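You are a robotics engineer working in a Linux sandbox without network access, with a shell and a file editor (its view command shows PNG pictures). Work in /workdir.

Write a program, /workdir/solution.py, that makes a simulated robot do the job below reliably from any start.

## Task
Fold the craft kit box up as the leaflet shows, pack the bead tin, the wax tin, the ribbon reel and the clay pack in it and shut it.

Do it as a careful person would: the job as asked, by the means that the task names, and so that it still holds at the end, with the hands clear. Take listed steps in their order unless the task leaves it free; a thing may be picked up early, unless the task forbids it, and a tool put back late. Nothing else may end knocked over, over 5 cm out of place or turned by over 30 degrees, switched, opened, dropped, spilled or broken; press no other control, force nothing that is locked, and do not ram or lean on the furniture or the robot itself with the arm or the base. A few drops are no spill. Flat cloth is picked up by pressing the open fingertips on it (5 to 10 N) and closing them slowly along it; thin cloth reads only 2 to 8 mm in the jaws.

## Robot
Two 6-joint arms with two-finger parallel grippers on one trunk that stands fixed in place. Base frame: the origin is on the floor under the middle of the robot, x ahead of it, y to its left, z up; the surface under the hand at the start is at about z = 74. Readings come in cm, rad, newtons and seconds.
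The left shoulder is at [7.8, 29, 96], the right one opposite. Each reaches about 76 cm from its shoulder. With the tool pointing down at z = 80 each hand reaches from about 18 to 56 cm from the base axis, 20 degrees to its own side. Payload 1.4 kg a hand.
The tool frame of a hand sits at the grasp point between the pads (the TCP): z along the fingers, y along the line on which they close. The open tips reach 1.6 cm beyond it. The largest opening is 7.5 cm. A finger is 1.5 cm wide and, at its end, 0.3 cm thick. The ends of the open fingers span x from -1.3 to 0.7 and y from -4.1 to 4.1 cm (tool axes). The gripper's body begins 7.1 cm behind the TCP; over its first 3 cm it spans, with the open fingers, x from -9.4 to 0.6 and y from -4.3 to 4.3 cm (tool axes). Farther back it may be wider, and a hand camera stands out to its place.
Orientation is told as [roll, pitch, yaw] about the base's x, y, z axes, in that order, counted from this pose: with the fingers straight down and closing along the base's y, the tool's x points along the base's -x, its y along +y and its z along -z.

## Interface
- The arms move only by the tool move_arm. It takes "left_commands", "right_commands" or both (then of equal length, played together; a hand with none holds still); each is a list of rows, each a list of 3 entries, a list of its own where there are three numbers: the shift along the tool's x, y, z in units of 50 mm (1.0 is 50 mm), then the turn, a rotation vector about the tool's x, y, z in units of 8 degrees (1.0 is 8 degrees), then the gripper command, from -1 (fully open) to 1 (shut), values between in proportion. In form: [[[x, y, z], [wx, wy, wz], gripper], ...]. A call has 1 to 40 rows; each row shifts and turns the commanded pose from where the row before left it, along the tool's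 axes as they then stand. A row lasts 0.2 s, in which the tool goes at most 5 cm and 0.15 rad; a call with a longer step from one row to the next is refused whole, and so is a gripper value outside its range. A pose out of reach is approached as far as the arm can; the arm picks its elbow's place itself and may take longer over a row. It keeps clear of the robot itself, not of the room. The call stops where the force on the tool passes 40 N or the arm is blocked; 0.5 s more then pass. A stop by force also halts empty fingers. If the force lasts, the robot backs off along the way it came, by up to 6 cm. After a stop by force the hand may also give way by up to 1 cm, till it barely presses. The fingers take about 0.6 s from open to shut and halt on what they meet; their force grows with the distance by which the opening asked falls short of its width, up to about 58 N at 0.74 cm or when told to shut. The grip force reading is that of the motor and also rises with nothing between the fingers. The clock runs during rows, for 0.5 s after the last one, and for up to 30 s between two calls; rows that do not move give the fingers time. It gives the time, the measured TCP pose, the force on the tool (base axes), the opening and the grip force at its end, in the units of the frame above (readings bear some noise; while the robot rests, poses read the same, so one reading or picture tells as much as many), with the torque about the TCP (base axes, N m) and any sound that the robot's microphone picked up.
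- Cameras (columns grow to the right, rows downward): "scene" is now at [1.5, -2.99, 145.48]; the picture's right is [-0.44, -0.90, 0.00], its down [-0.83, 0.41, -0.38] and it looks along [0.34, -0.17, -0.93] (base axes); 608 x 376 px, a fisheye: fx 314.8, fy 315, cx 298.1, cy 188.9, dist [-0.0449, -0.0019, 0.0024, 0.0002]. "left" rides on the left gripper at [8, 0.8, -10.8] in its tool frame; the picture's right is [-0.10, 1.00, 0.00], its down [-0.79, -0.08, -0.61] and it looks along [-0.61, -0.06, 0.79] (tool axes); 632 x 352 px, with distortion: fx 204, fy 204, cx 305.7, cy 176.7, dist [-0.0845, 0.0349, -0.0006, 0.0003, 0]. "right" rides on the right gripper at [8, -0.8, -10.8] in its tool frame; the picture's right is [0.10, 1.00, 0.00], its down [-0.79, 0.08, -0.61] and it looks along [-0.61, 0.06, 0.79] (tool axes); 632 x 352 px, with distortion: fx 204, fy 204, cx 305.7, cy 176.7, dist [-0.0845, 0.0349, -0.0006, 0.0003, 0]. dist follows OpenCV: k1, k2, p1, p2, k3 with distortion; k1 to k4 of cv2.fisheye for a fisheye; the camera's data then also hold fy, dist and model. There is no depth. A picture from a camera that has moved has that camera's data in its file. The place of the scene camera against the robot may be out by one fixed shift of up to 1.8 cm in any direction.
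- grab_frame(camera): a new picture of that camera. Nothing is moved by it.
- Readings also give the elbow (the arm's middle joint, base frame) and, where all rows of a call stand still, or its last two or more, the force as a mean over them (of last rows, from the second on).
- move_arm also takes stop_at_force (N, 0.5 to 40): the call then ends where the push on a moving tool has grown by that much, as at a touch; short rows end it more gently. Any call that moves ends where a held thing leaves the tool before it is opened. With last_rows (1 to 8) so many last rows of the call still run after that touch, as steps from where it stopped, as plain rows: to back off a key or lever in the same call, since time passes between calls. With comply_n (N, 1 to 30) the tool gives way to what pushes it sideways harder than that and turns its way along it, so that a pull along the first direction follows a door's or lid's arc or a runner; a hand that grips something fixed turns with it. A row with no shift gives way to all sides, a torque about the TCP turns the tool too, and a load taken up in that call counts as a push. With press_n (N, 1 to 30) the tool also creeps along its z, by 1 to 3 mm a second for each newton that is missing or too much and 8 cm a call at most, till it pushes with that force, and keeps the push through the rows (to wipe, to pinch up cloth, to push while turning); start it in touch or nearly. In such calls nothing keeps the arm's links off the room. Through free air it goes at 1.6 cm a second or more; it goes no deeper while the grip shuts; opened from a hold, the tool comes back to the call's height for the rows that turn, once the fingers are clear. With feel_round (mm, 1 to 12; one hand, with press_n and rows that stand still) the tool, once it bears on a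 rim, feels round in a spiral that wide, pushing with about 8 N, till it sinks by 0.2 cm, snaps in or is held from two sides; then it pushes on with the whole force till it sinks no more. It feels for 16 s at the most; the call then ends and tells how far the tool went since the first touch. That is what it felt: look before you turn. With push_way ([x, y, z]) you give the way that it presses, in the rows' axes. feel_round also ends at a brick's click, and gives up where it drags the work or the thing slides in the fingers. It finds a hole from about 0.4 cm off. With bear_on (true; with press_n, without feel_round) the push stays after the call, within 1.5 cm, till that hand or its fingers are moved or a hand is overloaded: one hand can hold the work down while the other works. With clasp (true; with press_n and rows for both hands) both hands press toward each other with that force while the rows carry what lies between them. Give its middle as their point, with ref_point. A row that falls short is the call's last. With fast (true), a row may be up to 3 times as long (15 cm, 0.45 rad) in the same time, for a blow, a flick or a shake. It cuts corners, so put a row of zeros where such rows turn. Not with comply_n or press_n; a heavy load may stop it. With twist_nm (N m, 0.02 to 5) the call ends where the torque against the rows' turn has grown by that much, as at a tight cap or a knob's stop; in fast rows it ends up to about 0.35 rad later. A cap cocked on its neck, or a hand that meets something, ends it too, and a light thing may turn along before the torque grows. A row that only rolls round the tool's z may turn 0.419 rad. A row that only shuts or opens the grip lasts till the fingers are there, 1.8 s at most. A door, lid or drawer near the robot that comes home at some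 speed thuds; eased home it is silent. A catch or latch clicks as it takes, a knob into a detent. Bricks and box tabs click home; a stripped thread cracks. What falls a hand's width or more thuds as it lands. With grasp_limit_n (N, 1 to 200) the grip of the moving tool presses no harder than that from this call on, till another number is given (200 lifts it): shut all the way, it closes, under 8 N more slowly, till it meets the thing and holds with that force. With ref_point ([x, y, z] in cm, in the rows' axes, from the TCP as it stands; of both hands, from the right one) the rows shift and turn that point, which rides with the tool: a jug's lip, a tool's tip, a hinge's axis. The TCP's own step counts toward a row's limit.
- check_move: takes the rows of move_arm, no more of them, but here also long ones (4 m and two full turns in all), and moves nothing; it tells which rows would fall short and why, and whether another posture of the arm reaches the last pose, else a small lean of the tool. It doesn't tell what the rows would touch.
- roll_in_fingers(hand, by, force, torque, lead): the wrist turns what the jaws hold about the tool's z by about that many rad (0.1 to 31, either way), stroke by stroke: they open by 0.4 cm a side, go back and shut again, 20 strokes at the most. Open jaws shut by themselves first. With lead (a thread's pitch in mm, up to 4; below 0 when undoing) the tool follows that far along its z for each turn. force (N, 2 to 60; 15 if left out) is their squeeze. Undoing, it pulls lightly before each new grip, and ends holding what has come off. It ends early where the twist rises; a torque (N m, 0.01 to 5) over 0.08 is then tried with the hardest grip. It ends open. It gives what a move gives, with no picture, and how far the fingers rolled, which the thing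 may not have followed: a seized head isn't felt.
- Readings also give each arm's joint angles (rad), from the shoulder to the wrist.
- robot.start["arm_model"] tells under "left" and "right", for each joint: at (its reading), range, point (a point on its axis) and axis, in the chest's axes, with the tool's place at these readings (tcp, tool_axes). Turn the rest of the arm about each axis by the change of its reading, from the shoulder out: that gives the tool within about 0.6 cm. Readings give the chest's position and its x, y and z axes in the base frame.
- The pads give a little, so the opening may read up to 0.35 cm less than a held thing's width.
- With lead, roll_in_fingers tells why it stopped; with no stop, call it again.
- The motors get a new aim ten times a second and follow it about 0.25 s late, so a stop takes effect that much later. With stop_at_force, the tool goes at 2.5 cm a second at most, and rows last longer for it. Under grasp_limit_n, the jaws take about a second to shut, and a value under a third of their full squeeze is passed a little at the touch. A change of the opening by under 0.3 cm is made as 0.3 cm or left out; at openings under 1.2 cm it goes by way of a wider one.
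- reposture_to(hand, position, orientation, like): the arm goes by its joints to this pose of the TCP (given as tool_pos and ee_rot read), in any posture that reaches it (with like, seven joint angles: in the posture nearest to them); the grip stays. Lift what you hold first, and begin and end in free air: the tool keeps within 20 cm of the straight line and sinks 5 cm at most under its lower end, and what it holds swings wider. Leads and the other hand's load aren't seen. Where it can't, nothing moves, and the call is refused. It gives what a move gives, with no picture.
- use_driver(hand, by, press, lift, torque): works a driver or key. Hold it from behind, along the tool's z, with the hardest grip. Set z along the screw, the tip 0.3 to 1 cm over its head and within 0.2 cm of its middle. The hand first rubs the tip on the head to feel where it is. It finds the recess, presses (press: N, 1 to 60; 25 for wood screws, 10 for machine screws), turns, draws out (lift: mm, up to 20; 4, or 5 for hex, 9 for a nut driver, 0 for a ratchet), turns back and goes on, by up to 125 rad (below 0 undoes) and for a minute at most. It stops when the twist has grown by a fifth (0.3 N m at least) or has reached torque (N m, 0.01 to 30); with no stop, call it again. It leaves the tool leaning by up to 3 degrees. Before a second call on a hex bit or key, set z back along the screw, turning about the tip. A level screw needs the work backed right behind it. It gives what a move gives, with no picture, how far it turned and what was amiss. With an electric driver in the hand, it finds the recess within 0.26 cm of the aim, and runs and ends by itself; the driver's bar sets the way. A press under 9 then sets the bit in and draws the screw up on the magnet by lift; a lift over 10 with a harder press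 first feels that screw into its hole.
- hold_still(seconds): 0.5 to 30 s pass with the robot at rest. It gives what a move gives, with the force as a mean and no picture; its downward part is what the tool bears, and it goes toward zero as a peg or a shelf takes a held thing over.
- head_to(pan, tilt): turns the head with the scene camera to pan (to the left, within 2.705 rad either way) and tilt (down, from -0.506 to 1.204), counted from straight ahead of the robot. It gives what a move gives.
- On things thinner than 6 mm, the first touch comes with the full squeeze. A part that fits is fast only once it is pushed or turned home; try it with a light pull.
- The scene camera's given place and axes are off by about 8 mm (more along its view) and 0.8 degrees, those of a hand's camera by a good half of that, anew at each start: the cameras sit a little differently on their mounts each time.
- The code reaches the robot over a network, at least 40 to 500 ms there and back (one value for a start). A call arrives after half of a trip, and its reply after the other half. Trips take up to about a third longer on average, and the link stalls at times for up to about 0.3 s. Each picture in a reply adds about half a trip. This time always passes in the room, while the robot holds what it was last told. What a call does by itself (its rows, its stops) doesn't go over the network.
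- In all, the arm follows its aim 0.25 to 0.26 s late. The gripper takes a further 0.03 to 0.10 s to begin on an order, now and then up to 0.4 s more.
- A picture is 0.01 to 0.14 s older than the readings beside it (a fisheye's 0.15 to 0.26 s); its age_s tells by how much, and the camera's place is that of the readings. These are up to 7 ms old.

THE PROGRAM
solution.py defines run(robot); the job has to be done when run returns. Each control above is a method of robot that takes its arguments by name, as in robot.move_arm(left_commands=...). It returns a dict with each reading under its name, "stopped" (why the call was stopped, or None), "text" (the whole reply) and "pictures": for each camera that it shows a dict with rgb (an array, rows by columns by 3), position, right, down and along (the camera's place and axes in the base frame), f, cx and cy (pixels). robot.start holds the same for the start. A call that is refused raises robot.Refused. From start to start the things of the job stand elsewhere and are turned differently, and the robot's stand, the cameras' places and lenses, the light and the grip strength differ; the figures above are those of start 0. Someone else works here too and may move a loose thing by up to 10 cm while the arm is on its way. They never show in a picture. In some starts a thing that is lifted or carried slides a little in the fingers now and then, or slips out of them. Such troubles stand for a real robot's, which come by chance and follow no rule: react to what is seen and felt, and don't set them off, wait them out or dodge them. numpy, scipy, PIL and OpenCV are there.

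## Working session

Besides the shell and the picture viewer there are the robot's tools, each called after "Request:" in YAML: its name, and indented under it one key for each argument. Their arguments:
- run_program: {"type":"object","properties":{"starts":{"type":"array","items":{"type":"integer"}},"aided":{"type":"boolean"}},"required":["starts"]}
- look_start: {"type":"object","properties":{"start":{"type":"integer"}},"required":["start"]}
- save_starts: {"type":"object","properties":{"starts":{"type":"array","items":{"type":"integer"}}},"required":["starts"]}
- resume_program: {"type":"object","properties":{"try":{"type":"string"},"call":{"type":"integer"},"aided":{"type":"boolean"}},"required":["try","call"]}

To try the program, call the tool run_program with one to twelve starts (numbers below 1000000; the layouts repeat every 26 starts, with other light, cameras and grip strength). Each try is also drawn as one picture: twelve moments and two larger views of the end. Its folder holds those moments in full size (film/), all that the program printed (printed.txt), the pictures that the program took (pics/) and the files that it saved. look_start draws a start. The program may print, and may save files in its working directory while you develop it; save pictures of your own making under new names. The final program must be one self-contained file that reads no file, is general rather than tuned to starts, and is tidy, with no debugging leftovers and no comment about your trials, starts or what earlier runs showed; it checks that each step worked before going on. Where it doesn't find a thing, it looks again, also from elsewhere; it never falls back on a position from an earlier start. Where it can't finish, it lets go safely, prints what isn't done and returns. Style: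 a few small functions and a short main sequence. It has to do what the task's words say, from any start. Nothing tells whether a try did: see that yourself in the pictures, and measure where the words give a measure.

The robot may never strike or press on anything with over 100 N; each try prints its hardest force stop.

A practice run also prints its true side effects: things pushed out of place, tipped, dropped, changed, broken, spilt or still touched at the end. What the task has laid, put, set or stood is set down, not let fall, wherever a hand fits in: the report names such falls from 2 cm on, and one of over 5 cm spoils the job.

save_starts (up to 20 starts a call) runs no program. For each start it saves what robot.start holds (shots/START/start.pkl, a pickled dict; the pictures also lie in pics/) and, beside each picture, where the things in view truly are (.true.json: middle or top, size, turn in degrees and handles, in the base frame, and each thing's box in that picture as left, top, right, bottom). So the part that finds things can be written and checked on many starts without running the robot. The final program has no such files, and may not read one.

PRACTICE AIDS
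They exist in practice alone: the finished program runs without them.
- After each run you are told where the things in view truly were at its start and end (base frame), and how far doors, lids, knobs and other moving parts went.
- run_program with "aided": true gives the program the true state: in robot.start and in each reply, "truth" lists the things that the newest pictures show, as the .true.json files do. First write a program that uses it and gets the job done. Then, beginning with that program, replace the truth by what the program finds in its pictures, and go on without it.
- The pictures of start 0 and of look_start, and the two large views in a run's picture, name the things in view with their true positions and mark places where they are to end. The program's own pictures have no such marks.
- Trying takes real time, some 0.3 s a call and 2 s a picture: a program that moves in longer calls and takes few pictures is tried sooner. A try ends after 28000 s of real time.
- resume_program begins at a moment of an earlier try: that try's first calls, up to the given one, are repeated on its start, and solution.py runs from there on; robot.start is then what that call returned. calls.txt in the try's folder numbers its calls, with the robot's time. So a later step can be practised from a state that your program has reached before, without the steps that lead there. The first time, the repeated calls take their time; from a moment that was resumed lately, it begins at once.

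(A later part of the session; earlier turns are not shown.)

Request:
run_program:
  starts: [1,7,8,12,23,4,6,9,10,11,13,14]
  aided: true

```text
start 1: the program ran to its end; ended at 1179 s after 517 calls; force stops 0; side effects: none; picture: runs/059_start1/film.png
truly, at the start (base frame, cm): craft kit box middle [33.3, 11.1, 74.1], turned -47.0 degrees; bead tin middle [58.0, -7.2, 75.3], turned 36.0 degrees; craft kit box inside top [33.4, 11.2, 74.3], turned -47.0 degrees; wax tin middle [65.7, -1.6, 75.3], turned 36.0 degrees; ribbon reel middle [52.3, 0.5, 75.3], turned 36.0 degrees; clay pack middle [60.0, 6.2, 75.3], turned 36.0 degrees; craft kit box left side middle [25.7, 19.2, 74.1], turned to 0.0 degrees (shut 90.0, open 0.0); craft kit box front wall middle [25.9, 4.2, 74.1], turned to -0.0 degrees (shut 90.0, open 0.0); craft kit box back wall middle [40.6, 18.0, 74.1], turned to -0.0 degrees (shut 90.0, open 0.0); craft kit box wall top middle [23.9, 2.4, 74.1], turned to -0.0 degrees (shut 90.0, open 0.0); craft kit box left front ear middle [18.2, 12.2, 74.1], turned to -0.0 degrees (shut 90.0, open 0.0); craft kit box left back ear middle [33.1, 26.0, 74.1], turned to 0.0 degrees (shut 90.0, open 0.0); craft kit box right side middle [40.8, 3.0, 74.1], turned to 0.0 degrees (shut 90.0, open 0.0); craft kit box inner wall middle [21.9, 0.5, 74.1], turned to -0.0 degrees (shut 90.0, open 0.0); craft kit box right front ear middle [33.3, -4.0, 74.1], turned to -0.0 degrees (shut 90.0, open 0.0); craft kit box right back ear middle [48.1, 9.8, 74.1], turned to 0.0 degrees (shut 90.0, open 0.0)
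truly, at the end (base frame, cm): craft kit box left lid wing middle [29.7, 20.7, 77.9], turned to 94.8 degrees (shut 90.0, open 0.0); craft kit box lid middle [37.5, 18.5, 79.7], turned to 86.8 degrees (shut 90.0, open 0.0); craft kit box left side middle [29.0, 20.6, 76.6], turned to 89.2 degrees (shut 90.0, open 0.0); craft kit box back wall middle [39.8, 25.1, 76.6], turned to 86.9 degrees (shut 90.0, open 0.0); craft kit box lid flap middle [35.1, 11.6, 78.6], turned to 90.8 degrees (shut 90.0, open 0.0); craft kit box wall top middle [34.8, 10.8, 79.0], turned to 89.1 degrees (shut 90.0, open 0.0); craft kit box front wall middle [34.7, 10.5, 76.6], turned to 89.4 degrees (shut 90.0, open 0.0); craft kit box right lid wing middle [45.0, 15.4, 77.9], turned to 93.5 degrees (shut 90.0, open 0.0); craft kit box right side middle [45.4, 14.9, 76.6], turned to 89.1 degrees (shut 90.0, open 0.0); box folding leaflet middle [19.6, 59.0, 87.3], turned -47.0 degrees
truly, parts that move: craft kit box left side turns from 90 (shut) to 0 (open) degrees: 0 at the start, 0 to 143.5 on the way, 89.2 at the end; craft kit box front wall turns from 90 (shut) to 0 (open) degrees: -0 at the start, -0 to 91 on the way, 89.4 at the end; craft kit box back wall turns from 90 (shut) to 0 (open) degrees: -0 at the start, -0.5 to 90.5 on the way, 86.9 at the end; craft kit box wall top turns from 90 (shut) to 0 (open) degrees: -0 at the start, -0 to 93 on the way, 89.1 at the end; craft kit box left front ear turns from 90 (shut) to 0 (open) degrees: -0 at the start, -16 to 171.4 on the way, 89.6 at the end; craft kit box left back ear turns from 90 (shut) to 0 (open) degrees: 0 at the start, -16 to 171.1 on the way, 90.1 at the end; craft kit box right side turns from 90 (shut) to 0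 (open) degrees: 0 at the start, 0 to 143.5 on the way, 89.1 at the end; craft kit box inner wall turns from 90 (shut) to 0 (open) degrees: -0 at the start, -0 to 105.4 on the way, 90 at the end

start 7: the program ran to its end; ended at 1565 s after 599 calls; force stops 0; side effects: none; picture: runs/059_start7/film.png
truly, at the start (base frame, cm): craft kit box middle [35.3, 19.2, 74.1], turned -98.0 degrees; bead tin middle [50.0, -12.3, 75.3], turned -149.0 degrees; craft kit box inside top [35.4, 19.1, 74.3], turned -98.0 degrees; wax tin middle [41.7, -17.2, 75.3], turned -149.0 degrees; ribbon reel middle [54.9, -20.5, 75.3], turned -149.0 degrees; clay pack middle [46.6, -25.4, 75.3], turned -149.0 degrees; craft kit box right side middle [33.7, 8.2, 74.1], turned to 0.0 degrees (shut 90.0, open 0.0); craft kit box right front ear middle [23.6, 9.6, 74.1], turned to -0.0 degrees (shut 90.0, open 0.0); craft kit box right back ear middle [43.7, 6.8, 74.1], turned to 0.0 degrees (shut 90.0, open 0.0); supplies tray middle [48.3, -18.9, 74.5], turned -149.0 degrees; craft kit box front wall middle [25.3, 20.6, 74.1], turned to -0.0 degrees (shut 90.0, open 0.0); craft kit box back wall middle [45.3, 17.7, 74.1], turned to -0.0 degrees (shut 90.0, open 0.0); craft kit box wall top middle [22.6, 20.9, 74.1], turned to -0.0 degrees (shut 90.0, open 0.0); craft kit box inner wall middle [19.9, 21.3, 74.1], turned to 0.0 degrees (shut 90.0, open 0.0); craft kit box right lid wing middle [53.6, 6.4, 74.1], turned to 0.0 degrees (shut 90.0, open 0.0); craft kit box left side middle [36.8, 30.1, 74.1], turned to 0.0 degrees (shut 90.0, open 0.0)
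truly, at the end (base frame, cm): craft kit box middle [38.8, 6.9, 74.1], turned 159.0 degrees; bead tin middle [42.2, 8.4, 75.2], turned -138.0 degrees; wax tin middle [36.3, 11.2, 75.2], turned 8.0 degrees; craft kit box right front ear middle [36.0, 15.8, 76.6], turned to 89.6 degrees (shut 90.0, open 0.0); craft kit box wall top middle [41.4, 13.7, 79.0], turned to 89.7 degrees (shut 90.0, open 0.0); craft kit box right side middle [30.7, 10.0, 76.6], turned to 89.7 degrees (shut 90.0, open 0.0); craft kit box right lid wing middle [31.1, 9.3, 77.0], turned to 94.4 degrees (shut 90.0, open 0.0); craft kit box front wall middle [41.5, 14.1, 76.6], turned to 89.4 degrees (shut 90.0, open 0.0); craft kit box inner wall middle [41.3, 13.4, 76.6], turned to 89.5 degrees (shut 90.0, open 0.0); craft kit box lid flap middle [41.1, 13.0, 76.7], turned to 86.0 degrees (shut 90.0, open 0.0); craft kit box lid middle [38.5, 6.2, 78.8], turned to 93.7 degrees (shut 90.0, open 0.0); supplies tray middle [48.4, -18.9, 74.5], turned -149.0 degrees; craft kit box right back ear middle [30.6, 2.1, 76.6], turned to 89.4 degrees (shut 90.0, open 0.0); craft kit box back wall middle [36.0, -0.4, 76.6], turned to 87.4 degrees (shut 90.0, open 0.0); craft kit box left side middle [46.9, 3.8, 76.6], turned to 89.7 degrees (shut 90.0, open 0.0); box folding leaflet middle [54.9, 57.1, 87.3], turned -89.0 degrees
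truly, parts that move: craft kit box right side turns from 90 (shut) to 0 (open) degrees: 0 at the start, 0 to 146.4 on the way, 89.7 at the end; craft kit box right front ear turns from 90 (shut) to 0 (open) degrees: -0 at the start, -21.9 to 160.2 on the way, 89.6 at the end; craft kit box right back ear turns from 90 (shut) to 0 (open) degrees: 0 at the start, -22 to 167.7 on the way, 89.4 at the end; craft kit box front wall turns from 90 (shut) to 0 (open) degrees: -0 at the start, -0 to 90.7 on the way, 89.4 at the end; craft kit box back wall turns from 90 (shut) to 0 (open) degrees: -0 at the start, -1.1 to 90.5 on the way, 87.4 at the end; craft kit box wall top turns from 90 (shut) to 0 (open) degrees: -0 at the start, -0.1 to 96.5 on the way, 89.7 at the end; craft kit box inner wall turns from 90 (shut) to 0 (open) degrees: 0 at the start, 0 to 107.5 on the way, 89.5 at the end; craft kit box right lid wing turns from 90 (shut) to 0 (open) degrees: 0 at the start, 0 to 158.7 on the way, 94.4 at the end

start 8: the program ran to its end; ended at 1400 s after 580 calls; force stops 0; side effects: none; picture: runs/059_start8/film.png
truly, at the start (base frame, cm): craft kit box middle [45.1, 17.8, 74.1], turned -127.0 degrees; bead tin middle [60.9, -18.7, 75.3], turned 142.0 degrees; craft kit box inside top [45.2, 17.7, 74.3], turned -127.0 degrees; wax tin middle [53.3, -12.9, 75.3], turned 142.0 degrees; ribbon reel middle [55.1, -26.3, 75.3], turned 142.0 degrees; clay pack middle [47.5, -20.5, 75.3], turned 142.0 degrees; craft kit box right front ear middle [30.3, 15.0, 74.1], turned to -0.0 degrees (shut 90.0, open 0.0); craft kit box right side middle [38.5, 8.9, 74.1], turned to 0.0 degrees (shut 90.0, open 0.0); supplies tray middle [54.2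, -19.6, 74.5], turned 142.0 degrees; craft kit box right back ear middle [46.6, 3.0, 74.1], turned to 0.0 degrees (shut 90.0, open 0.0); craft kit box front wall middle [37.0, 23.8, 74.1], turned to -0.0 degrees (shut 90.0, open 0.0); craft kit box wall top middle [34.8, 25.4, 74.1], turned to -0.0 degrees (shut 90.0, open 0.0); craft kit box inner wall middle [32.6, 27.0, 74.1], turned to 0.0 degrees (shut 90.0, open 0.0); craft kit box back wall middle [53.2, 11.8, 74.1], turned to -0.0 degrees (shut 90.0, open 0.0); craft kit box right lid wing middle [55.1, -2.1, 74.1], turned to 0.0 degrees (shut 90.0, open 0.0); craft kit box left front ear middle [43.5, 32.8, 74.1], turned to -0.0 degrees (shut 90.0, open 0.0)
truly, at the end (base frame, cm): craft kit box back wall middle [38.2, 18.0, 76.6], turned to 87.4 degrees (shut 90.0, open 0.0); craft kit box left back ear middle [33.3, 14.5, 76.6], turned to 89.4 degrees (shut 90.0, open 0.0); craft kit box lid middle [41.9, 11.9, 78.9], turned to 92.9 degrees (shut 90.0, open 0.0); craft kit box left lid wing middle [35.1, 7.5, 77.1], turned to 93.0 degrees (shut 90.0, open 0.0); craft kit box left side middle [34.8, 6.8, 76.6], turned to 89.7 degrees (shut 90.0, open 0.0); craft kit box right side middle [49.7, 15.7, 76.6], turned to 89.7 degrees (shut 90.0, open 0.0); craft kit box wall top middle [46.0, 5.0, 79.0], turned to 89.9 degrees (shut 90.0, open 0.0); craft kit box lid flap middle [45.6, 5.7, 76.9], turned to 86.7 degrees (shut 90.0, open 0.0); craft kit box inner wall middle [45.8, 5.3, 76.6], turned to 89.3 degrees (shut 90.0, open 0.0); supplies tray middle [54.3, -19.6, 74.5], turned 142.0 degrees; craft kit box front wall middle [46.2, 4.7, 76.6], turned to 89.4 degrees (shut 90.0, open 0.0)
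truly, parts that move: craft kit box right front ear turns from 90 (shut) to 0 (open) degrees: -0 at the start, -18.7 to 161.1 on the way, 89.6 at the end; craft kit box right side turns from 90 (shut) to 0 (open) degrees: 0 at the start, 0 to 144 on the way, 89.7 at the end; craft kit box right back ear turns from 90 (shut) to 0 (open) degrees: 0 at the start, -18.7 to 163.3 on the way, 89.2 at the end; craft kit box front wall turns from 90 (shut) to 0 (open) degrees: -0 at the start, -0 to 90.9 on the way, 89.4 at the end; craft kit box wall top turns from 90 (shut) to 0 (open) degrees: -0 at the start, -0.1 to 96.5 on the way, 89.9 at the end; craft kit box inner wall turns from 90 (shut) to 0 (open) degrees: 0 at the start, 0 to 105.8 on the way, 89.3 at the end; craft kit box back wall turns from 90 (shut) to 0 (open) degrees: -0 at the start, -1 to 90.5 on the way, 87.4 at the end; craft kit box right lid wing turns from 90 (shut) to 0 (open) degrees: 0 at the start, 0 to 159.9 on the way, 97.5 at the end

start 12: the program ran to its end; ended at 1293 s after 590 calls; force stops 0; side effects: none; picture: runs/059_start12/film.png
truly, at the start (base frame, cm): craft kit box middle [42.0, 11.6, 74.1], turned -81.0 degrees; bead tin middle [27.8, -20.9, 75.3], turned -38.0 degrees; craft kit box inside top [42.2, 11.6, 74.3], turned -81.0 degrees; wax tin middle [35.4, -26.7, 75.3], turned -38.0 degrees; ribbon reel middle [33.7, -13.3, 75.3], turned -38.0 degrees; clay pack middle [41.3, -19.1, 75.3], turned -38.0 degrees; craft kit box inner wall middle [26.7, 9.3, 74.1], turned to 0.0 degrees (shut 90.0, open 0.0); craft kit box wall top middle [29.4, 9.7, 74.1], turned to -0.0 degrees (shut 90.0, open 0.0); craft kit box front wall middle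 [32.1, 10.1, 74.1], turned to -0.0 degrees (shut 90.0, open 0.0); craft kit box right front ear middle [33.5, -0.9, 74.1], turned to -0.0 degrees (shut 90.0, open 0.0); craft kit box left front ear middle [30.3, 21.0, 74.1], turned to -0.0 degrees (shut 90.0, open 0.0); supplies tray middle [34.5, -20.0, 74.5], turned -38.0 degrees; craft kit box right side middle [43.7, 0.6, 74.1], turned to 0.0 degrees (shut 90.0, open 0.0); craft kit box left side middle [40.4, 22.5, 74.1], turned to 0.0 degrees (shut 90.0, open 0.0); craft kit box back wall middle [52.0, 13.1, 74.1], turned to -0.0 degrees (shut 90.0, open 0.0); craft kit box right back ear middle [53.6, 2.1, 74.1], turned to 0.0 degrees (shut 90.0, open 0.0)
truly, at the end (base frame, cm): craft kit box middle [47.7, -2.9, 74.1], turned 167.0 degrees; bead tin middle [51.5, -0.7, 75.2], turned -86.0 degrees; craft kit box inside top [47.7, -3.1, 74.3], turned 167.0 degrees; wax tin middle [43.6, 0.8, 75.2], turned -172.0 degrees; ribbon reel middle [49.9, -8.0, 75.2], turned -162.0 degrees; clay pack middle [42.7, -5.7, 75.2], turned -104.0 degrees; supplies tray middle [34.6, -20.0, 74.5], turned -38.0 degrees; craft kit box back wall middle [46.0, -10.5, 76.6], turned to 87.5 degrees (shut 90.0, open 0.0); craft kit box right front ear middle [43.7, 5.5, 76.6], turned to 89.6 degrees (shut 90.0, open 0.0); craft kit box right lid wing middle [39.7, -1.5, 76.9], turned to 92.9 degrees (shut 90.0, open 0.0); craft kit box left back ear middle [51.9, -11.4, 76.6], turned to 89.4 degrees (shut 90.0, open 0.0); craft kit box right side middle [39.3, -1.0, 76.6], turned to 89.7 degrees (shut 90.0, open 0.0); craft kit box wall top middle [49.3, 4.3, 79.0], turned to 87.0 degrees (shut 90.0, open 0.0); craft kit box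 lid middle [47.5, -3.6, 78.8], turned to 94.0 degrees (shut 90.0, open 0.0); craft kit box front wall middle [49.4, 4.6, 76.6], turned to 89.4 degrees (shut 90.0, open 0.0); craft kit box inner wall middle [49.2, 3.9, 76.6], turned to 92.1 degrees (shut 90.0, open 0.0)
truly, parts that move: craft kit box inner wall turns from 90 (shut) to 0 (open) degrees: 0 at the start, 0 to 105.3 on the way, 92.1 at the end; craft kit box wall top turns from 90 (shut) to 0 (open) degrees: -0 at the start, -0 to 94.8 on the way, 87 at the end; craft kit box front wall turns from 90 (shut) to 0 (open) degrees: -0 at the start, -0 to 90.7 on the way, 89.4 at the end; craft kit box right front ear turns from 90 (shut) to 0 (open) degrees: -0 at the start, -15.6 to 162 on the way, 89.6 at the end; craft kit box left front ear turns from 90 (shut) to 0 (open) degrees: -0 at the start, -18.1 to 159.9 on the way, 89.6 at the end; craft kit box right side turns from 90 (shut) to 0 (open) degrees: 0 at the start, 0 to 142.5 on the way, 89.7 at the end; craft kit box left side turns from 90 (shut) to 0 (open) degrees: 0 at the start, 0 to 143.9 on the way, 89.8 at the end; craft kit box back wall turns from 90 (shut) to 0 (open) degrees: -0 at the start, -1 to 90.5 on the way, 87.5 at the end

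start 23: the program ran to its end; ended at 1476 s after 612 calls; force stops 0; side effects: kit wax was dropped, not set down; wax tin was let fall 6 cm into its place; picture: runs/059_start23/film.png
truly, at the start (base frame, cm): craft kit box middle [31.6, 20.5, 74.1], turned -103.0 degrees; bead tin middle [32.0, -12.4, 75.3], turned -74.0 degrees; craft kit box inside top [31.7, 20.5, 74.3], turned -103.0 degrees; wax tin middle [34.6, -21.7, 75.3], turned -74.0 degrees; ribbon reel middle [41.2, -9.8, 75.3], turned -74.0 degrees; clay pack middle [43.8, -19.1, 75.3], turned -74.0 degrees; craft kit box right side middle [29.1, 9.7, 74.1], turned to 0.0 degrees (shut 90.0, open 0.0); craft kit box right front ear middle [19.1, 12.0, 74.1], turned to -0.0 degrees (shut 90.0, open 0.0); craft kit box right back ear middle [38.9, 7.5, 74.1], turned to 0.0 degrees (shut 90.0, open 0.0); craft kit box front wall middle [21.8, 22.8, 74.1], turned to -0.0 degrees (shut 90.0, open 0.0); craft kit box wall top middle [19.1, 23.4, 74.1], turned to -0.0 degrees (shut 90.0, open 0.0); craft kit box back wall middle [41.4, 18.3, 74.1], turned to -0.0 degrees (shut 90.0, open 0.0); craft kit box inner wall middle [16.5, 24.0, 74.1], turned to -0.0 degrees (shut 90.0, open 0.0); craft kit box right lid wing middle [48.8, 6.3, 74.1], turned to 0.0 degrees (shut 90.0, open 0.0); craft kit box left side middle [34.0, 31.3, 74.1], turned to 0.0 degrees (shut 90.0, open 0.0); craft kit box left front ear middle [24.1, 33.6, 74.1], turned to -0.0 degrees (shut 90.0, open 0.0)
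truly, at the end (base frame, cm): craft kit box middle [39.8, 11.4, 74.1], turned -170.0 degrees; bead tin middle [37.3, 9.5, 75.2], turned -62.0 degrees; craft kit box inside top [39.8, 11.2, 74.3], turned -170.0 degrees; wax tin middle [36.7, 14.3, 75.2], turned -8.0 degrees; ribbon reel middle [44.4, 16.2, 76.5], turned -91.0 degrees; clay pack middle [45.6, 12.5, 75.2], turned -89.0 degrees; craft kit box wall top middle [38.5, 18.6, 79.0], turned to 89.2 degrees (shut 90.0, open 0.0); craft kit box right front ear middle [32.8, 17.6, 76.6], turned to 89.6 degrees (shut 90.0, open 0.0); craft kit box front wall middle [38.4, 19.0, 76.6], turned to 89.4 degrees (shut 90.0, open 0.0); craft kit box lid flap middle [38.6, 17.9, 77.0], turned to 88.9 degrees (shut 90.0, open 0.0); craft kit box inner wall middle [38.6, 18.3, 76.6], turned to 89.9 degrees (shut 90.0, open 0.0); craft kit box lid middle [39.9, 10.8, 79.0], turned to 91.1 degrees (shut 90.0, open 0.0); craft kit box right lid wing middle [32.0, 9.7, 77.1], turned to 97.2 degrees (shut 90.0, open 0.0); craft kit box right side middle [31.2, 9.9, 76.6], turned to 89.2 degrees (shut 90.0, open 0.0); supplies tray middle [37.9, -15.8, 74.5], turned -74.0 degrees; craft kit box left lid wing middle [49.6, 12.8, 79.6], turned to -19.5 degrees (shut 90.0, open 0.0)
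truly, parts that move: craft kit box right side turns from 90 (shut) to 0 (open) degrees: 0 at the start, 0 to 143.7 on the way, 89.2 at the end; craft kit box right front ear turns from 90 (shut) to 0 (open) degrees: -0 at the start, -18.1 to 165 on the way, 89.6 at the end; craft kit box right back ear turns from 90 (shut) to 0 (open) degrees: 0 at the start, -18.1 to 164.8 on the way, 89.5 at the end; craft kit box front wall turns from 90 (shut) to 0 (open) degrees: -0 at the start, -0.2 to 90.7 on the way, 89.4 at the end; craft kit box wall top turns from 90 (shut) to 0 (open) degrees: -0 at the start, -0 to 95.2 on the way, 89.2 at the end; craft kit box back wall turns from 90 (shut) to 0 (open) degrees: -0 at the start, -1.1 to 90.6 on the way, 88 at the end; craft kit box inner wall turns from 90 (shut) to 0 (open) degrees: -0 at the start, -0 to 106.8 on the way, 89.9 at the end; craft kit box right lid wing turns from 90 (shut) to 0 (open) degrees: 0 at the start, 0 to 159.9 on the way, 97.2 at the end

start 4: the program ran to its end; ended at 1370 s after 521 calls; force stops 0; side effects: none; picture: runs/059_start4/film.png
truly, at the start (base frame, cm): craft kit box middle [38.1, 19.3, 74.1], turned -90.0 degrees; bead tin middle [43.5, -5.7, 75.3], turned 161.0 degrees; craft kit box inside top [38.3, 19.3, 74.3], turned -90.0 degrees; wax tin middle [34.5, -2.5, 75.3], turned 161.0 degrees; ribbon reel middle [40.4, -14.7, 75.3], turned 161.0 degrees; clay pack middle [31.3, -11.6, 75.3], turned 161.0 degrees; supplies tray middle [37.4, -8.6, 74.5], turned 161.0 degrees; craft kit box front wall middle [28.1, 19.4, 74.1], turned to -0.0 degrees (shut 90.0, open 0.0); craft kit box wall top middle [25.3, 19.4, 74.1], turned to -0.0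 degrees (shut 90.0, open 0.0); craft kit box right front ear middle [27.8, 8.3, 74.1], turned to -0.0 degrees (shut 90.0, open 0.0); craft kit box inner wall middle [22.6, 19.4, 74.1], turned to 0.0 degrees (shut 90.0, open 0.0); craft kit box right side middle [38.1, 8.2, 74.1], turned to 0.0 degrees (shut 90.0, open 0.0); craft kit box left front ear middle [28.0, 30.4, 74.1], turned to -0.0 degrees (shut 90.0, open 0.0); craft kit box left side middle [38.2, 30.3, 74.1], turned to 0.0 degrees (shut 90.0, open 0.0); craft kit box right back ear middle [48.1, 8.1, 74.1], turned to 0.0 degrees (shut 90.0, open 0.0); craft kit box back wall middle [48.2, 19.2, 74.1], turned to -0.0 degrees (shut 90.0, open 0.0)
truly, at the end (base frame, cm): craft kit box middle [32.0, 6.1, 74.1], turned 174.0 degrees; craft kit box inside top [31.9, 6.0, 74.3], turned 174.0 degrees; craft kit box wall top middle [32.7, 13.4, 79.0], turned to 89.0 degrees (shut 90.0, open 0.0); craft kit box front wall middle [32.7, 13.8, 76.6], turned to 89.5 degrees (shut 90.0, open 0.0); craft kit box inner wall middle [32.7, 13.1, 76.6], turned to 91.6 degrees (shut 90.0, open 0.0); craft kit box lid flap middle [32.6, 12.7, 76.4], turned to 83.3 degrees (shut 90.0, open 0.0); supplies tray middle [37.9, -12.9, 74.5], turned 174.0 degrees; craft kit box lid middle [31.9, 5.4, 78.7], turned to 94.8 degrees (shut 90.0, open 0.0); craft kit box right side middle [23.3, 7.0, 76.6], turned to 89.7 degrees (shut 90.0, open 0.0); craft kit box right lid wing middle [23.9, 6.5, 76.8], turned to 94.7 degrees (shut 90.0, open 0.0); craft kit box back wall middle [31.2, -1.6, 76.6], turned to 87.5 degrees (shut 90.0, open 0.0); craft kit box right back ear middle [25.3, -0.6, 76.6], turned to 89.4 degrees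 (shut 90.0, open 0.0); craft kit box left side middle [40.6, 5.3, 76.6], turned to 89.7 degrees (shut 90.0, open 0.0)
truly, parts that move: craft kit box front wall turns from 90 (shut) to 0 (open) degrees: -0 at the start, -0.1 to 90.6 on the way, 89.5 at the end; craft kit box wall top turns from 90 (shut) to 0 (open) degrees: -0 at the start, -0 to 96.8 on the way, 89 at the end; craft kit box right front ear turns from 90 (shut) to 0 (open) degrees: -0 at the start, -21.8 to 166.3 on the way, 89.6 at the end; craft kit box inner wall turns from 90 (shut) to 0 (open) degrees: 0 at the start, 0 to 115.9 on the way, 91.6 at the end; craft kit box right side turns from 90 (shut) to 0 (open) degrees: 0 at the start, 0 to 145 on the way, 89.7 at the end; craft kit box left front ear turns from 90 (shut) to 0 (open) degrees: -0 at the start, -19.4 to 152.7 on the way, 89.9 at the end; craft kit box left side turns from 90 (shut) to 0 (open) degrees: 0 at the start, 0 to 143.9 on the way, 89.7 at the end; craft kit box right back ear turns from 90 (shut) to 0 (open) degrees: 0 at the start, -21.8 to 155.9 on the way, 89.4 at the end

start 6: the program ran to its end; ended at 1249 s after 532 calls; force stops 0; side effects: none; picture: runs/059_start6/film.png
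truly, at the start (base frame, cm): craft kit box middle [33.9, 18.7, 74.1], turned -37.0 degrees; bead tin middle [55.2, 1.4, 75.3], turned -63.0 degrees; craft kit box inside top [34.0, 18.8, 74.3], turned -37.0 degrees; wax tin middle [59.6, -7.1, 75.3], turned -63.0 degrees; ribbon reel middle [63.7, 5.8, 75.3], turned -63.0 degrees; clay pack middle [68.1, -2.7, 75.3], turned -63.0 degrees; craft kit box right side middle [42.7, 11.9, 74.1], turned to 0.0 degrees (shut 90.0, open 0.0); craft kit box front wall middle [27.8, 10.6, 74.1], turned to -0.0 degrees (shut 90.0, open 0.0); craft kit box back wall middle [40.0, 26.7, 74.1], turned to -0.0 degrees (shut 90.0, open 0.0); craft kit box wall top middle [26.1, 8.5, 74.1], turned to -0.0 degrees (shut 90.0, open 0.0); craft kit box left side middle [25.1, 25.4, 74.1], turned to 0.0 degrees (shut 90.0, open 0.0); craft kit box right front ear middle [36.5, 3.8, 74.1], turned to -0.0 degrees (shut 90.0, open 0.0); craft kit box right back ear middle [48.8, 19.9, 74.1], turned to 0.0 degrees (shut 90.0, open 0.0); craft kit box inner wall middle [24.5, 6.3, 74.1], turned to -0.0 degrees (shut 90.0, open 0.0); craft kit box left front ear middle [18.9, 17.2, 74.1], turned to -0.0 degrees (shut 90.0, open 0.0); craft kit box left back ear middle [31.2, 33.3, 74.1], turned to 0.0 degrees (shut 90.0, open 0.0)
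truly, at the end (base frame, cm): craft kit box back wall middle [32.7, 15.6, 76.6], turned to 87.4 degrees (shut 90.0, open 0.0); craft kit box left back ear middle [26.9, 14.1, 76.6], turned to 89.4 degrees (shut 90.0, open 0.0); craft kit box lid middle [33.9, 8.7, 78.9], turned to 92.7 degrees (shut 90.0, open 0.0); craft kit box left lid wing middle [26.0, 6.9, 77.1], turned to 91.7 degrees (shut 90.0, open 0.0); craft kit box left side middle [25.5, 6.4, 76.6], turned to 89.7 degrees (shut 90.0, open 0.0); craft kit box right side middle [42.6, 9.5, 76.6], turned to 89.7 degrees (shut 90.0, open 0.0); craft kit box wall top middle [35.4, 0.7, 79.0], turned to 88.6 degrees (shut 90.0, open 0.0); craft kit box lid flap middle [35.2, 1.5, 77.0], turned to 86.9 degrees (shut 90.0, open 0.0); craft kit box inner wall middle [35.3, 1.1, 76.6], turned to 90.5 degrees (shut 90.0, open 0.0); craft kit box front wall middle [35.4, 0.4, 76.6], turned to 89.4 degrees (shut 90.0, open 0.0); box folding leaflet middle [13.7, 65.1, 87.3], turned -50.0 degrees
truly, parts that move: craft kit box right side turns from 90 (shut) to 0 (open) degrees: 0 at the start, 0 to 144.7 on the way, 89.7 at the end; craft kit box front wall turns from 90 (shut) to 0 (open) degrees: -0 at the start, -0 to 91.4 on the way, 89.4 at the end; craft kit box back wall turns from 90 (shut) to 0 (open) degrees: -0 at the start, -0.1 to 90.5 on the way, 87.4 at the end; craft kit box wall top turns from 90 (shut) to 0 (open) degrees: -0 at the start, -0 to 92.2 on the way, 88.6 at the end; craft kit box left side turns from 90 (shut) to 0 (open) degrees: 0 at the start, 0 to 144.1 on the way, 89.7 at the end; craft kit box right front ear turns from 90 (shut) to 0 (open) degrees: -0 at the start, -19.3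 to 169.9 on the way, 89.6 at the end; craft kit box right back ear turns from 90 (shut) to 0 (open) degrees: 0 at the start, -19.2 to 163.9 on the way, 89.6 at the end; craft kit box inner wall turns from 90 (shut) to 0 (open) degrees: -0 at the start, -0 to 108.9 on the way, 90.5 at the end

start 9: the program ran to its end; ended at 1068 s after 577 calls; force stops 0; side effects: none; picture: runs/059_start9/film.png
truly, at the start (base frame, cm): craft kit box middle [35.2, 16.8, 74.1], turned -88.0 degrees; bead tin middle [40.4, -6.2, 75.3], turned -148.0 degrees; craft kit box inside top [35.4, 16.8, 74.3], turned -88.0 degrees; wax tin middle [32.3, -11.3, 75.3], turned -148.0 degrees; ribbon reel middle [45.5, -14.4, 75.3], turned -148.0 degrees; clay pack middle [37.3, -19.4, 75.3], turned -148.0 degrees; craft kit box right front ear middle [25.4, 5.3, 74.1], turned to -0.0 degrees (shut 90.0, open 0.0); craft kit box right side middle [35.7, 5.7, 74.1], turned to 0.0 degrees (shut 90.0, open 0.0); craft kit box front wall middle [25.2, 16.4, 74.1], turned to -0.0 degrees (shut 90.0, open 0.0); craft kit box wall top middle [22.4, 16.3, 74.1], turned to -0.0 degrees (shut 90.0, open 0.0); craft kit box inner wall middle [19.7, 16.2, 74.1], turned to 0.0 degrees (shut 90.0, open 0.0); craft kit box right back ear middle [45.7, 6.2, 74.1], turned to 0.0 degrees (shut 90.0, open 0.0); craft kit box back wall middle [45.3, 17.2, 74.1], turned to -0.0 degrees (shut 90.0, open 0.0); craft kit box left front ear middle [24.6, 27.4, 74.1], turned to -0.0 degrees (shut 90.0, open 0.0); craft kit box left side middle [34.8, 27.8, 74.1], turned to 0.0 degrees (shut 90.0, open 0.0); craft kit box left back ear middle [44.8, 28.2, 74.1], turned to 0.0 degrees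 (shut 90.0, open 0.0)
truly, at the end (base frame, cm): craft kit box middle [51.1, 16.5, 74.2], turned -74.0 degrees; bead tin middle [40.4, -6.2, 75.3], turned -148.0 degrees; craft kit box inside top [51.3, 16.6, 74.3], turned -74.0 degrees; wax tin middle [32.3, -11.3, 75.3], turned -148.0 degrees; ribbon reel middle [45.5, -14.4, 75.3], turned -148.0 degrees; clay pack middle [37.3, -19.4, 75.3], turned -148.0 degrees; craft kit box left front ear middle [42.1, 20.4, 77.0], turned to 85.8 degrees (shut 90.0, open 0.0); craft kit box inner wall middle [40.3, 13.4, 79.0], turned to 31.2 degrees (shut 90.0, open 0.0); craft kit box wall top middle [39.5, 13.2, 76.5], turned to 56.6 degrees (shut 90.0, open 0.0); craft kit box left side middle [48.6, 25.3, 76.5], turned to 80.0 degrees (shut 90.0, open 0.0); supplies tray middle [38.9, -12.8, 74.5], turned -148.0 degrees; craft kit box front wall middle [41.6, 13.8, 75.1], turned to 24.4 degrees (shut 90.0, open 0.0); craft kit box right front ear middle [45.6, 8.6, 76.9], turned to 86.4 degrees (shut 90.0, open 0.0); craft kit box left back ear middle [56.3, 24.7, 77.0], turned to 90.6 degrees (shut 90.0, open 0.0); craft kit box right side middle [53.6, 7.9, 76.5], turned to 82.4 degrees (shut 90.0, open 0.0); craft kit box back wall middle [60.8, 19.3, 74.2], turned to 0.0 degrees (shut 90.0, open 0.0)
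truly, parts that move: craft kit box right front ear turns from 90 (shut) to 0 (open) degrees: -0 at the start, -25 to 161.6 on the way, 86.4 at the end; craft kit box right side turns from 90 (shut) to 0 (open) degrees: 0 at the start, 0 to 147.4 on the way, 82.4 at the end; craft kit box front wall turns from 90 (shut) to 0 (open) degrees: -0 at the start, -0 to 90.6 on the way, 24.4 at the end; craft kit box wall top turns from 90 (shut) to 0 (open) degrees: -0 at the start, -0 to 97.5 on the way, 56.6 at the end; craft kit box inner wall turns from 90 (shut) to 0 (open) degrees: 0 at the start, 0 to 57.8 on the way, 31.2 at the end; craft kit box right back ear turns from 90 (shut) to 0 (open) degrees: 0 at the start, -25 to 158.6 on the way, 82.8 at the end; craft kit box back wall turns from 90 (shut) to 0 (open) degrees: -0 at the start, -1.2 to 14.9 on the way, 0 at the end; craft kit box left front ear turns from 90 (shut) to 0 (open) degrees: -0 at the start, -18.4 to 162.6 on the way, 85.8 at the end

start 10: the program ran to its end; ended at 1302 s after 581 calls; force stops 1, the hardest at 40 N; side effects: none; picture: runs/059_start10/film.png
truly, at the start (base frame, cm): craft kit box middle [40.6, 20.3, 74.1], turned -123.0 degrees; bead tin middle [37.3, -10.3, 75.3], turned -98.0 degrees; craft kit box inside top [40.8, 20.2, 74.3], turned -123.0 degrees; wax tin middle [36.0, -19.8, 75.3], turned -98.0 degrees; ribbon reel middle [46.8, -11.7, 75.3], turned -98.0 degrees; clay pack middle [45.5, -21.2, 75.3], turned -98.0 degrees; craft kit box right front ear middle [26.0, 16.7, 74.1], turned to -0.0 degrees (shut 90.0, open 0.0); craft kit box right side middle [34.5, 11.0, 74.1], turned to 0.0 degrees (shut 90.0, open 0.0); craft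 kit box right back ear middle [42.9, 5.5, 74.1], turned to 0.0 degrees (shut 90.0, open 0.0); craft kit box front wall middle [32.2, 25.8, 74.1], turned to -0.0 degrees (shut 90.0, open 0.0); craft kit box wall top middle [29.9, 27.3, 74.1], turned to -0.0 degrees (shut 90.0, open 0.0); craft kit box inner wall middle [27.7, 28.8, 74.1], turned to 0.0 degrees (shut 90.0, open 0.0); craft kit box back wall middle [49.0, 14.7, 74.1], turned to -0.0 degrees (shut 90.0, open 0.0); craft kit box right lid wing middle [51.8, 0.9, 74.1], turned to 0.0 degrees (shut 90.0, open 0.0); supplies tray middle [41.4, -15.8, 74.5], turned -98.0 degrees; craft kit box left front ear middle [38.2, 35.1, 74.1], turned to -0.0 degrees (shut 90.0, open 0.0)
truly, at the end (base frame, cm): craft kit box middle [39.1, 12.0, 74.1], turned -169.0 degrees; craft kit box inside top [39.1, 11.8, 74.3], turned -169.0 degrees; ribbon reel middle [42.3, 16.4, 75.2], turned -100.0 degrees; clay pack middle [34.4, 14.4, 75.2], turned 105.0 degrees; craft kit box wall top middle [37.7, 19.2, 79.0], turned to 81.3 degrees (shut 90.0, open 0.0); craft kit box right front ear middle [32.1, 18.1, 76.6], turned to 89.6 degrees (shut 90.0, open 0.0); craft kit box front wall middle [37.6, 19.5, 76.6], turned to 89.5 degrees (shut 90.0, open 0.0); craft kit box inner wall middle [37.8, 18.8, 76.7], turned to 97.8 degrees (shut 90.0, open 0.0); craft kit box lid flap middle [37.8, 18.4, 76.5], turned to 85.3 degrees (shut 90.0, open 0.0); craft kit box lid middle [39.2, 11.3, 78.7], turned to 94.4 degrees (shut 90.0, open 0.0); craft kit box right side middle [30.6, 10.3, 76.6], turned to 89.7 degrees (shut 90.0, open 0.0); craft kit box right lid wing middle [31.3, 10.0, 76.9], turned to 94.4 degrees (shut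 90.0, open 0.0); supplies tray middle [41.4, -15.8, 74.5], turned -98.0 degrees; craft kit box left side middle [47.6, 13.6, 76.6], turned to 89.7 degrees (shut 90.0, open 0.0); craft kit box right back ear middle [34.6, 3.6, 76.6], turned to 89.4 degrees (shut 90.0, open 0.0); craft kit box back wall middle [40.6, 4.3, 76.6], turned to 87.5 degrees (shut 90.0, open 0.0)
truly, parts that move: craft kit box right front ear turns from 90 (shut) to 0 (open) degrees: -0 at the start, -18.3 to 162.9 on the way, 89.6 at the end; craft kit box right side turns from 90 (shut) to 0 (open) degrees: 0 at the start, 0 to 144.3 on the way, 89.7 at the end; craft kit box right back ear turns from 90 (shut) to 0 (open) degrees: 0 at the start, -18.3 to 165.1 on the way, 89.4 at the end; craft kit box front wall turns from 90 (shut) to 0 (open) degrees: -0 at the start, -0 to 91.1 on the way, 89.5 at the end; craft kit box wall top turns from 90 (shut) to 0 (open) degrees: -0 at the start, -0 to 97.8 on the way, 81.3 at the end; craft kit box inner wall turns from 90 (shut) to 0 (open) degrees: 0 at the start, 0 to 109.9 on the way, 97.8 at the end; craft kit box back wall turns from 90 (shut) to 0 (open) degrees: -0 at the start, -1 to 90.5 on the way, 87.5 at the end; craft kit box right lid wing turns from 90 (shut) to 0 (open) degrees: 0 at the start, 0 to 154.9 on the way, 94.4 at the end

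start 11: the program ran to its end; ended at 1056 s after 570 calls; force stops 0; side effects: none; picture: runs/059_start11/film.png
truly, at the start (base frame, cm): craft kit box middle [35.8, 20.2, 74.1], turned -103.0 degrees; bead tin middle [32.3, -17.2, 75.3], turned 3.0 degrees; craft kit box inside top [35.9, 20.2, 74.3], turned -103.0 degrees; wax tin middle [41.9, -16.6, 75.3], turned 3.0 degrees; ribbon reel middle [31.8, -7.6, 75.3], turned 3.0 degrees; clay pack middle [41.4, -7.0, 75.3], turned 3.0 degrees; supplies tray middle [36.9, -12.1, 74.5], turned 3.0 degrees; craft kit box right side middle [33.3, 9.4, 74.1], turned to 0.0 degrees (shut 90.0, open 0.0); craft kit box right front ear middle [23.3, 11.7, 74.1], turned to -0.0 degrees (shut 90.0, open 0.0); craft kit box front wall middle [25.9, 22.4, 74.1], turned to -0.0 degrees (shut 90.0, open 0.0); craft kit box wall top middle [23.2, 23.0, 74.1], turned to -0.0 degrees (shut 90.0, open 0.0); craft kit box inner wall middle [20.6, 23.6, 74.1], turned to 0.0 degrees (shut 90.0, open 0.0); craft kit box right back ear middle [43.1, 7.3, 74.1], turned to 0.0 degrees (shut 90.0, open 0.0); craft kit box back wall middle [45.6, 18.0, 74.1], turned to -0.0 degrees (shut 90.0, open 0.0); craft kit box left side middle [38.2, 31.0, 74.1], turned to 0.0 degrees (shut 90.0, open 0.0); craft kit box left front ear middle [28.2, 33.2, 74.1], turned to -0.0 degrees (shut 90.0, open 0.0)
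truly, at the end (base frame, cm): craft kit box middle [47.4, 14.1, 74.2], turned -83.0 degrees; bead tin middle [32.3, -17.2, 75.3], turned 3.0 degrees; craft kit box inside top [47.6, 14.1, 74.3], turned -83.0 degrees; wax tin middle [41.9, -16.6, 75.3], turned 3.0 degrees; ribbon reel middle [31.8, -7.6, 75.3], turned 3.0 degrees; clay pack middle [41.4, -7.0, 75.3], turned 3.0 degrees; craft kit box left front ear middle [39.0, 19.4, 77.0], turned to 82.3 degrees (shut 90.0, open 0.0); craft kit box inner wall middle [35.7, 12.8, 78.1], turned to 35.2 degrees (shut 90.0, open 0.0); craft kit box left side middle [46.4, 23.1, 76.5], turned to 79.7 degrees (shut 90.0, open 0.0); craft kit box wall top middle [35.1, 12.7, 75.5], turned to 59.6 degrees (shut 90.0, open 0.0); craft kit box front wall middle [37.5, 13.0, 74.7], turned to 12.7 degrees (shut 90.0, open 0.0); supplies tray middle [36.9, -12.1, 74.5], turned 3.0 degrees; craft kit box right front ear middle [39.6, 6.8, 76.9], turned to 64.0 degrees (shut 90.0, open 0.0); craft kit box left back ear middle [54.1, 21.4, 77.0], turned to 86.1 degrees (shut 90.0, open 0.0); craft kit box right side middle [48.5, 5.2, 76.5], turned to 81.3 degrees (shut 90.0, open 0.0); craft kit box right back ear middle [55.6, 8.7, 76.9], turned to 86.1 degrees (shut 90.0, open 0.0)
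truly, parts that move: craft kit box right side turns from 90 (shut) to 0 (open) degrees: 0 at the start, 0 to 146.2 on the way, 81.3 at the end; craft kit box right front ear turns from 90 (shut) to 0 (open) degrees: -0 at the start, -21.3 to 159 on the way, 64 at the end; craft kit box front wall turns from 90 (shut) to 0 (open) degrees: -0 at the start, -0 to 90.7 on the way, 12.7 at the end; craft kit box wall top turns from 90 (shut) to 0 (open) degrees: -0 at the start, -0 to 112 on the way, 59.6 at the end; craft kit box inner wall turns from 90 (shut) to 0 (open) degrees: 0 at the start, 0 to 64 on the way, 35.2 at the end; craft kit box right back ear turns from 90 (shut) to 0 (open) degrees: 0 at the start, -21.5 to 161.1 on the way, 86.1 at the end; craft kit box back wall turns from 90 (shut) to 0 (open) degrees: -0 at the start, -1.5 to 8.8 on the way, -0 at the end; craft kit box left side turns from 90 (shut) to 0 (open) degrees: 0 at the start, 0 to 144.7 on the way, 79.7 at the end

start 13: the program ran to its end; ended at 1230 s after 558 calls; force stops 1, the hardest at 40 N; side effects: none; picture: runs/059_start13/film.png
truly, at the start (base frame, cm): craft kit box middle [33.1, 12.2, 74.1], turned -91.0 degrees; bead tin middle [41.2, -22.7, 75.3], turned -39.0 degrees; craft kit box inside top [33.3, 12.2, 74.3], turned -91.0 degrees; wax tin middle [48.7, -28.7, 75.3], turned -39.0 degrees; ribbon reel middle [47.2, -15.2, 75.3], turned -39.0 degrees; clay pack middle [54.7, -21.2, 75.3], turned -39.0 degrees; craft kit box front wall middle [23.0, 12.3, 74.1], turned to -0.0 degrees (shut 90.0, open 0.0); craft kit box right front ear middle [22.7, 1.3, 74.1], turned to -0.0 degrees (shut 90.0, open 0.0); craft kit box wall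 top middle [20.3, 12.4, 74.1], turned to -0.0 degrees (shut 90.0, open 0.0); craft kit box right side middle [32.9, 1.1, 74.1], turned to 0.0 degrees (shut 90.0, open 0.0); craft kit box inner wall middle [17.6, 12.4, 74.1], turned to 0.0 degrees (shut 90.0, open 0.0); craft kit box left front ear middle [23.0, 23.4, 74.1], turned to -0.0 degrees (shut 90.0, open 0.0); craft kit box left side middle [33.2, 23.3, 74.1], turned to 0.0 degrees (shut 90.0, open 0.0); craft kit box back wall middle [43.2, 12.1, 74.1], turned to -0.0 degrees (shut 90.0, open 0.0); craft kit box right back ear middle [43.0, 1.0, 74.1], turned to 0.0 degrees (shut 90.0, open 0.0); craft kit box left back ear middle [43.3, 23.1, 74.1], turned to 0.0 degrees (shut 90.0, open 0.0)
truly, at the end (base frame, cm): craft kit box middle [33.8, 17.9, 74.1], turned 168.0 degrees; wax tin middle [37.4, 20.5, 75.2], turned 9.0 degrees; ribbon reel middle [30.8, 20.9, 75.2], turned -68.0 degrees; craft kit box wall top middle [35.3, 25.1, 79.0], turned to 87.2 degrees (shut 90.0, open 0.0); craft kit box right front ear middle [29.7, 26.3, 76.6], turned to 89.6 degrees (shut 90.0, open 0.0); craft kit box lid middle [33.6, 17.2, 78.7], turned to 94.1 degrees (shut 90.0, open 0.0); craft kit box inner wall middle [35.3, 24.7, 76.6], turned to 91.9 degrees (shut 90.0, open 0.0); craft kit box front wall middle [35.4, 25.4, 76.6], turned to 89.4 degrees (shut 90.0, open 0.0); craft kit box lid flap middle [35.2, 24.3, 76.6], turned to 85.6 degrees (shut 90.0, open 0.0); craft kit box right lid wing middle [25.8, 19.1, 76.9], turned to 94.2 degrees (shut 90.0, open 0.0); craft kit box right side middle [25.3, 19.7, 76.6], turned to 89.8 degrees (shut 90.0, open 0.0); craft kit box right back ear middle [26.4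, 12.0, 76.6], turned to 89.4 degrees (shut 90.0, open 0.0); craft kit box back wall middle [32.2, 10.3, 76.6], turned to 87.5 degrees (shut 90.0, open 0.0); craft kit box left side middle [42.3, 16.1, 76.6], turned to 89.7 degrees (shut 90.0, open 0.0); supplies tray middle [48.0, -21.9, 74.5], turned -39.0 degrees; box folding leaflet middle [56.7, 48.1, 87.3], turned -89.0 degrees
truly, parts that move: craft kit box front wall turns from 90 (shut) to 0 (open) degrees: -0 at the start, -0 to 90.7 on the way, 89.4 at the end; craft kit box right front ear turns from 90 (shut) to 0 (open) degrees: -0 at the start, -14.9 to 169.7 on the way, 89.6 at the end; craft kit box wall top turns from 90 (shut) to 0 (open) degrees: -0 at the start, -0 to 94.2 on the way, 87.2 at the end; craft kit box right side turns from 90 (shut) to 0 (open) degrees: 0 at the start, 0 to 142.4 on the way, 89.8 at the end; craft kit box inner wall turns from 90 (shut) to 0 (open) degrees: 0 at the start, 0 to 104.9 on the way, 91.9 at the end; craft kit box left front ear turns from 90 (shut) to 0 (open) degrees: -0 at the start, -15.4 to 164.1 on the way, 89.6 at the end; craft kit box left side turns from 90 (shut) to 0 (open) degrees: 0 at the start, 0 to 142.4 on the way, 89.7 at the end; craft kit box back wall turns from 90 (shut) to 0 (open) degrees: -0 at the start, -1 to 90.5 on the way, 87.5 at the end

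start 14: the program ran to its end; ended at 1442 s after 534 calls; force stops 0; side effects: none; picture: runs/059_start14/film.png
truly, at the start (base frame, cm): craft kit box middle [34.9, 7.7, 74.1], turned -21.0 degrees; bead tin middle [60.6, 5.2, 75.3], turned -122.0 degrees; craft kit box inside top [34.9, 7.8, 74.3], turned -21.0 degrees; wax tin middle [55.5, -2.9, 75.3], turned -122.0 degrees; ribbon reel middle [68.7, 0.1, 75.3], turned -122.0 degrees; clay pack middle [63.6, -8.0, 75.3], turned -122.0 degrees; craft kit box inner wall middle [29.4, -6.8, 74.1], turned to -0.0 degrees (shut 90.0, open 0.0); craft kit box wall top middle [30.3, -4.3, 74.1], turned to -0.0 degrees (shut 90.0, open 0.0); craft kit box front wall middle [31.3, -1.8, 74.1], turned to -0.0 degrees (shut 90.0, open 0.0); craft kit box right front ear middle [41.6, -5.8, 74.1], turned to -0.0 degrees (shut 90.0, open 0.0); craft kit box left side middle [24.5, 11.6, 74.1], turned to 0.0 degrees (shut 90.0, open 0.0); craft kit box left back ear middle [28.1, 20.9, 74.1], turned to 0.0 degrees (shut 90.0, open 0.0); craft kit box back wall middle [38.4, 17.1, 74.1], turned to -0.0 degrees (shut 90.0, open 0.0); craft kit box left front ear middle [20.9, 2.0, 74.1], turned to -0.0 degrees (shut 90.0, open 0.0); craft kit box left lid wing middle [32.5, 29.9, 74.1], turned to 0.0 degrees (shut 90.0, open 0.0); craft kit box lid middle [41.8, 26.0, 74.1], turned to 0.0 degrees (shut 90.0, open 0.0)
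truly, at the end (base frame, cm): craft kit box middle [40.4, 11.5, 74.1], turned -11.0 degrees; bead tin middle [36.1, 9.8, 75.2], turned 151.0 degrees; craft kit box inside top [40.4, 11.6, 74.3], turned -11.0 degrees; wax tin middle [43.4, 7.5, 75.2], turned -59.0 degrees; ribbon reel middle [68.0, 0.9, 75.3], turned -123.0 degrees; clay pack middle [37.5, 16.1, 75.2], turned -101.0 degrees; craft kit box left lid wing middle [35.8, 31.2, 80.3], turned to 91.2 degrees (shut 90.0, open 0.0); craft kit box left back ear middle [35.9, 19.9, 76.6], turned to 88.0 degrees (shut 90.0, open 0.0); craft kit box lid flap middle [45.2, 37.0, 82.8], turned to 56.9 degrees (shut 90.0, open 0.0); craft kit box lid middle [43.9, 30.0, 78.4], turned to -1.4 degrees (shut 90.0, open 0.0); craft kit box left side middle [31.9, 13.1, 76.6], turned to 89.1 degrees (shut 90.0, open 0.0); craft kit box back wall middle [42.2, 21.2, 75.0], turned to 21.8 degrees (shut 90.0, open 0.0); craft kit box right lid wing middle [51.7, 28.1, 80.2], turned to 96.5 degrees (shut 90.0, open 0.0); craft kit box right back ear middle [47.7, 17.8, 76.6], turned to 85.6 degrees (shut 90.0, open 0.0); craft kit box wall top middle [39.0, 4.2, 79.0], turned to 88.9 degrees (shut 90.0, open 0.0); craft kit box inner wall middle [39.1, 4.6, 76.6], turned to 90.3 degrees (shut 90.0, open 0.0)
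truly, parts that move: craft kit box inner wall turns from 90 (shut) to 0 (open) degrees: -0 at the start, -0 to 107.5 on the way, 90.3 at the end; craft kit box wall top turns from 90 (shut) to 0 (open) degrees: -0 at the start, -0 to 96.6 on the way, 88.9 at the end; craft kit box front wall turns from 90 (shut) to 0 (open) degrees: -0 at the start, -0 to 90.8 on the way, 89.4 at the end; craft kit box right front ear turns from 90 (shut) to 0 (open) degrees: -0 at the start, -16.2 to 166 on the way, 89.6 at the end; craft kit box left side turns from 90 (shut) to 0 (open) degrees: 0 at the start, 0 to 142.4 on the way, 89.1 at the end; craft kit box left back ear turns from 90 (shut) to 0 (open) degrees: 0 at the start, -15.8 to 168.6 on the way, 88 at the end; craft kit box back wall turns from 90 (shut) to 0 (open) degrees: -0 at the start, -0.5 to 26.7 on the way, 21.8 at the end; craft kit box left front ear turns from 90 (shut) to 0 (open) degrees: -0 at the start, -15.8 to 172 on the way, 89.6 at the end
```

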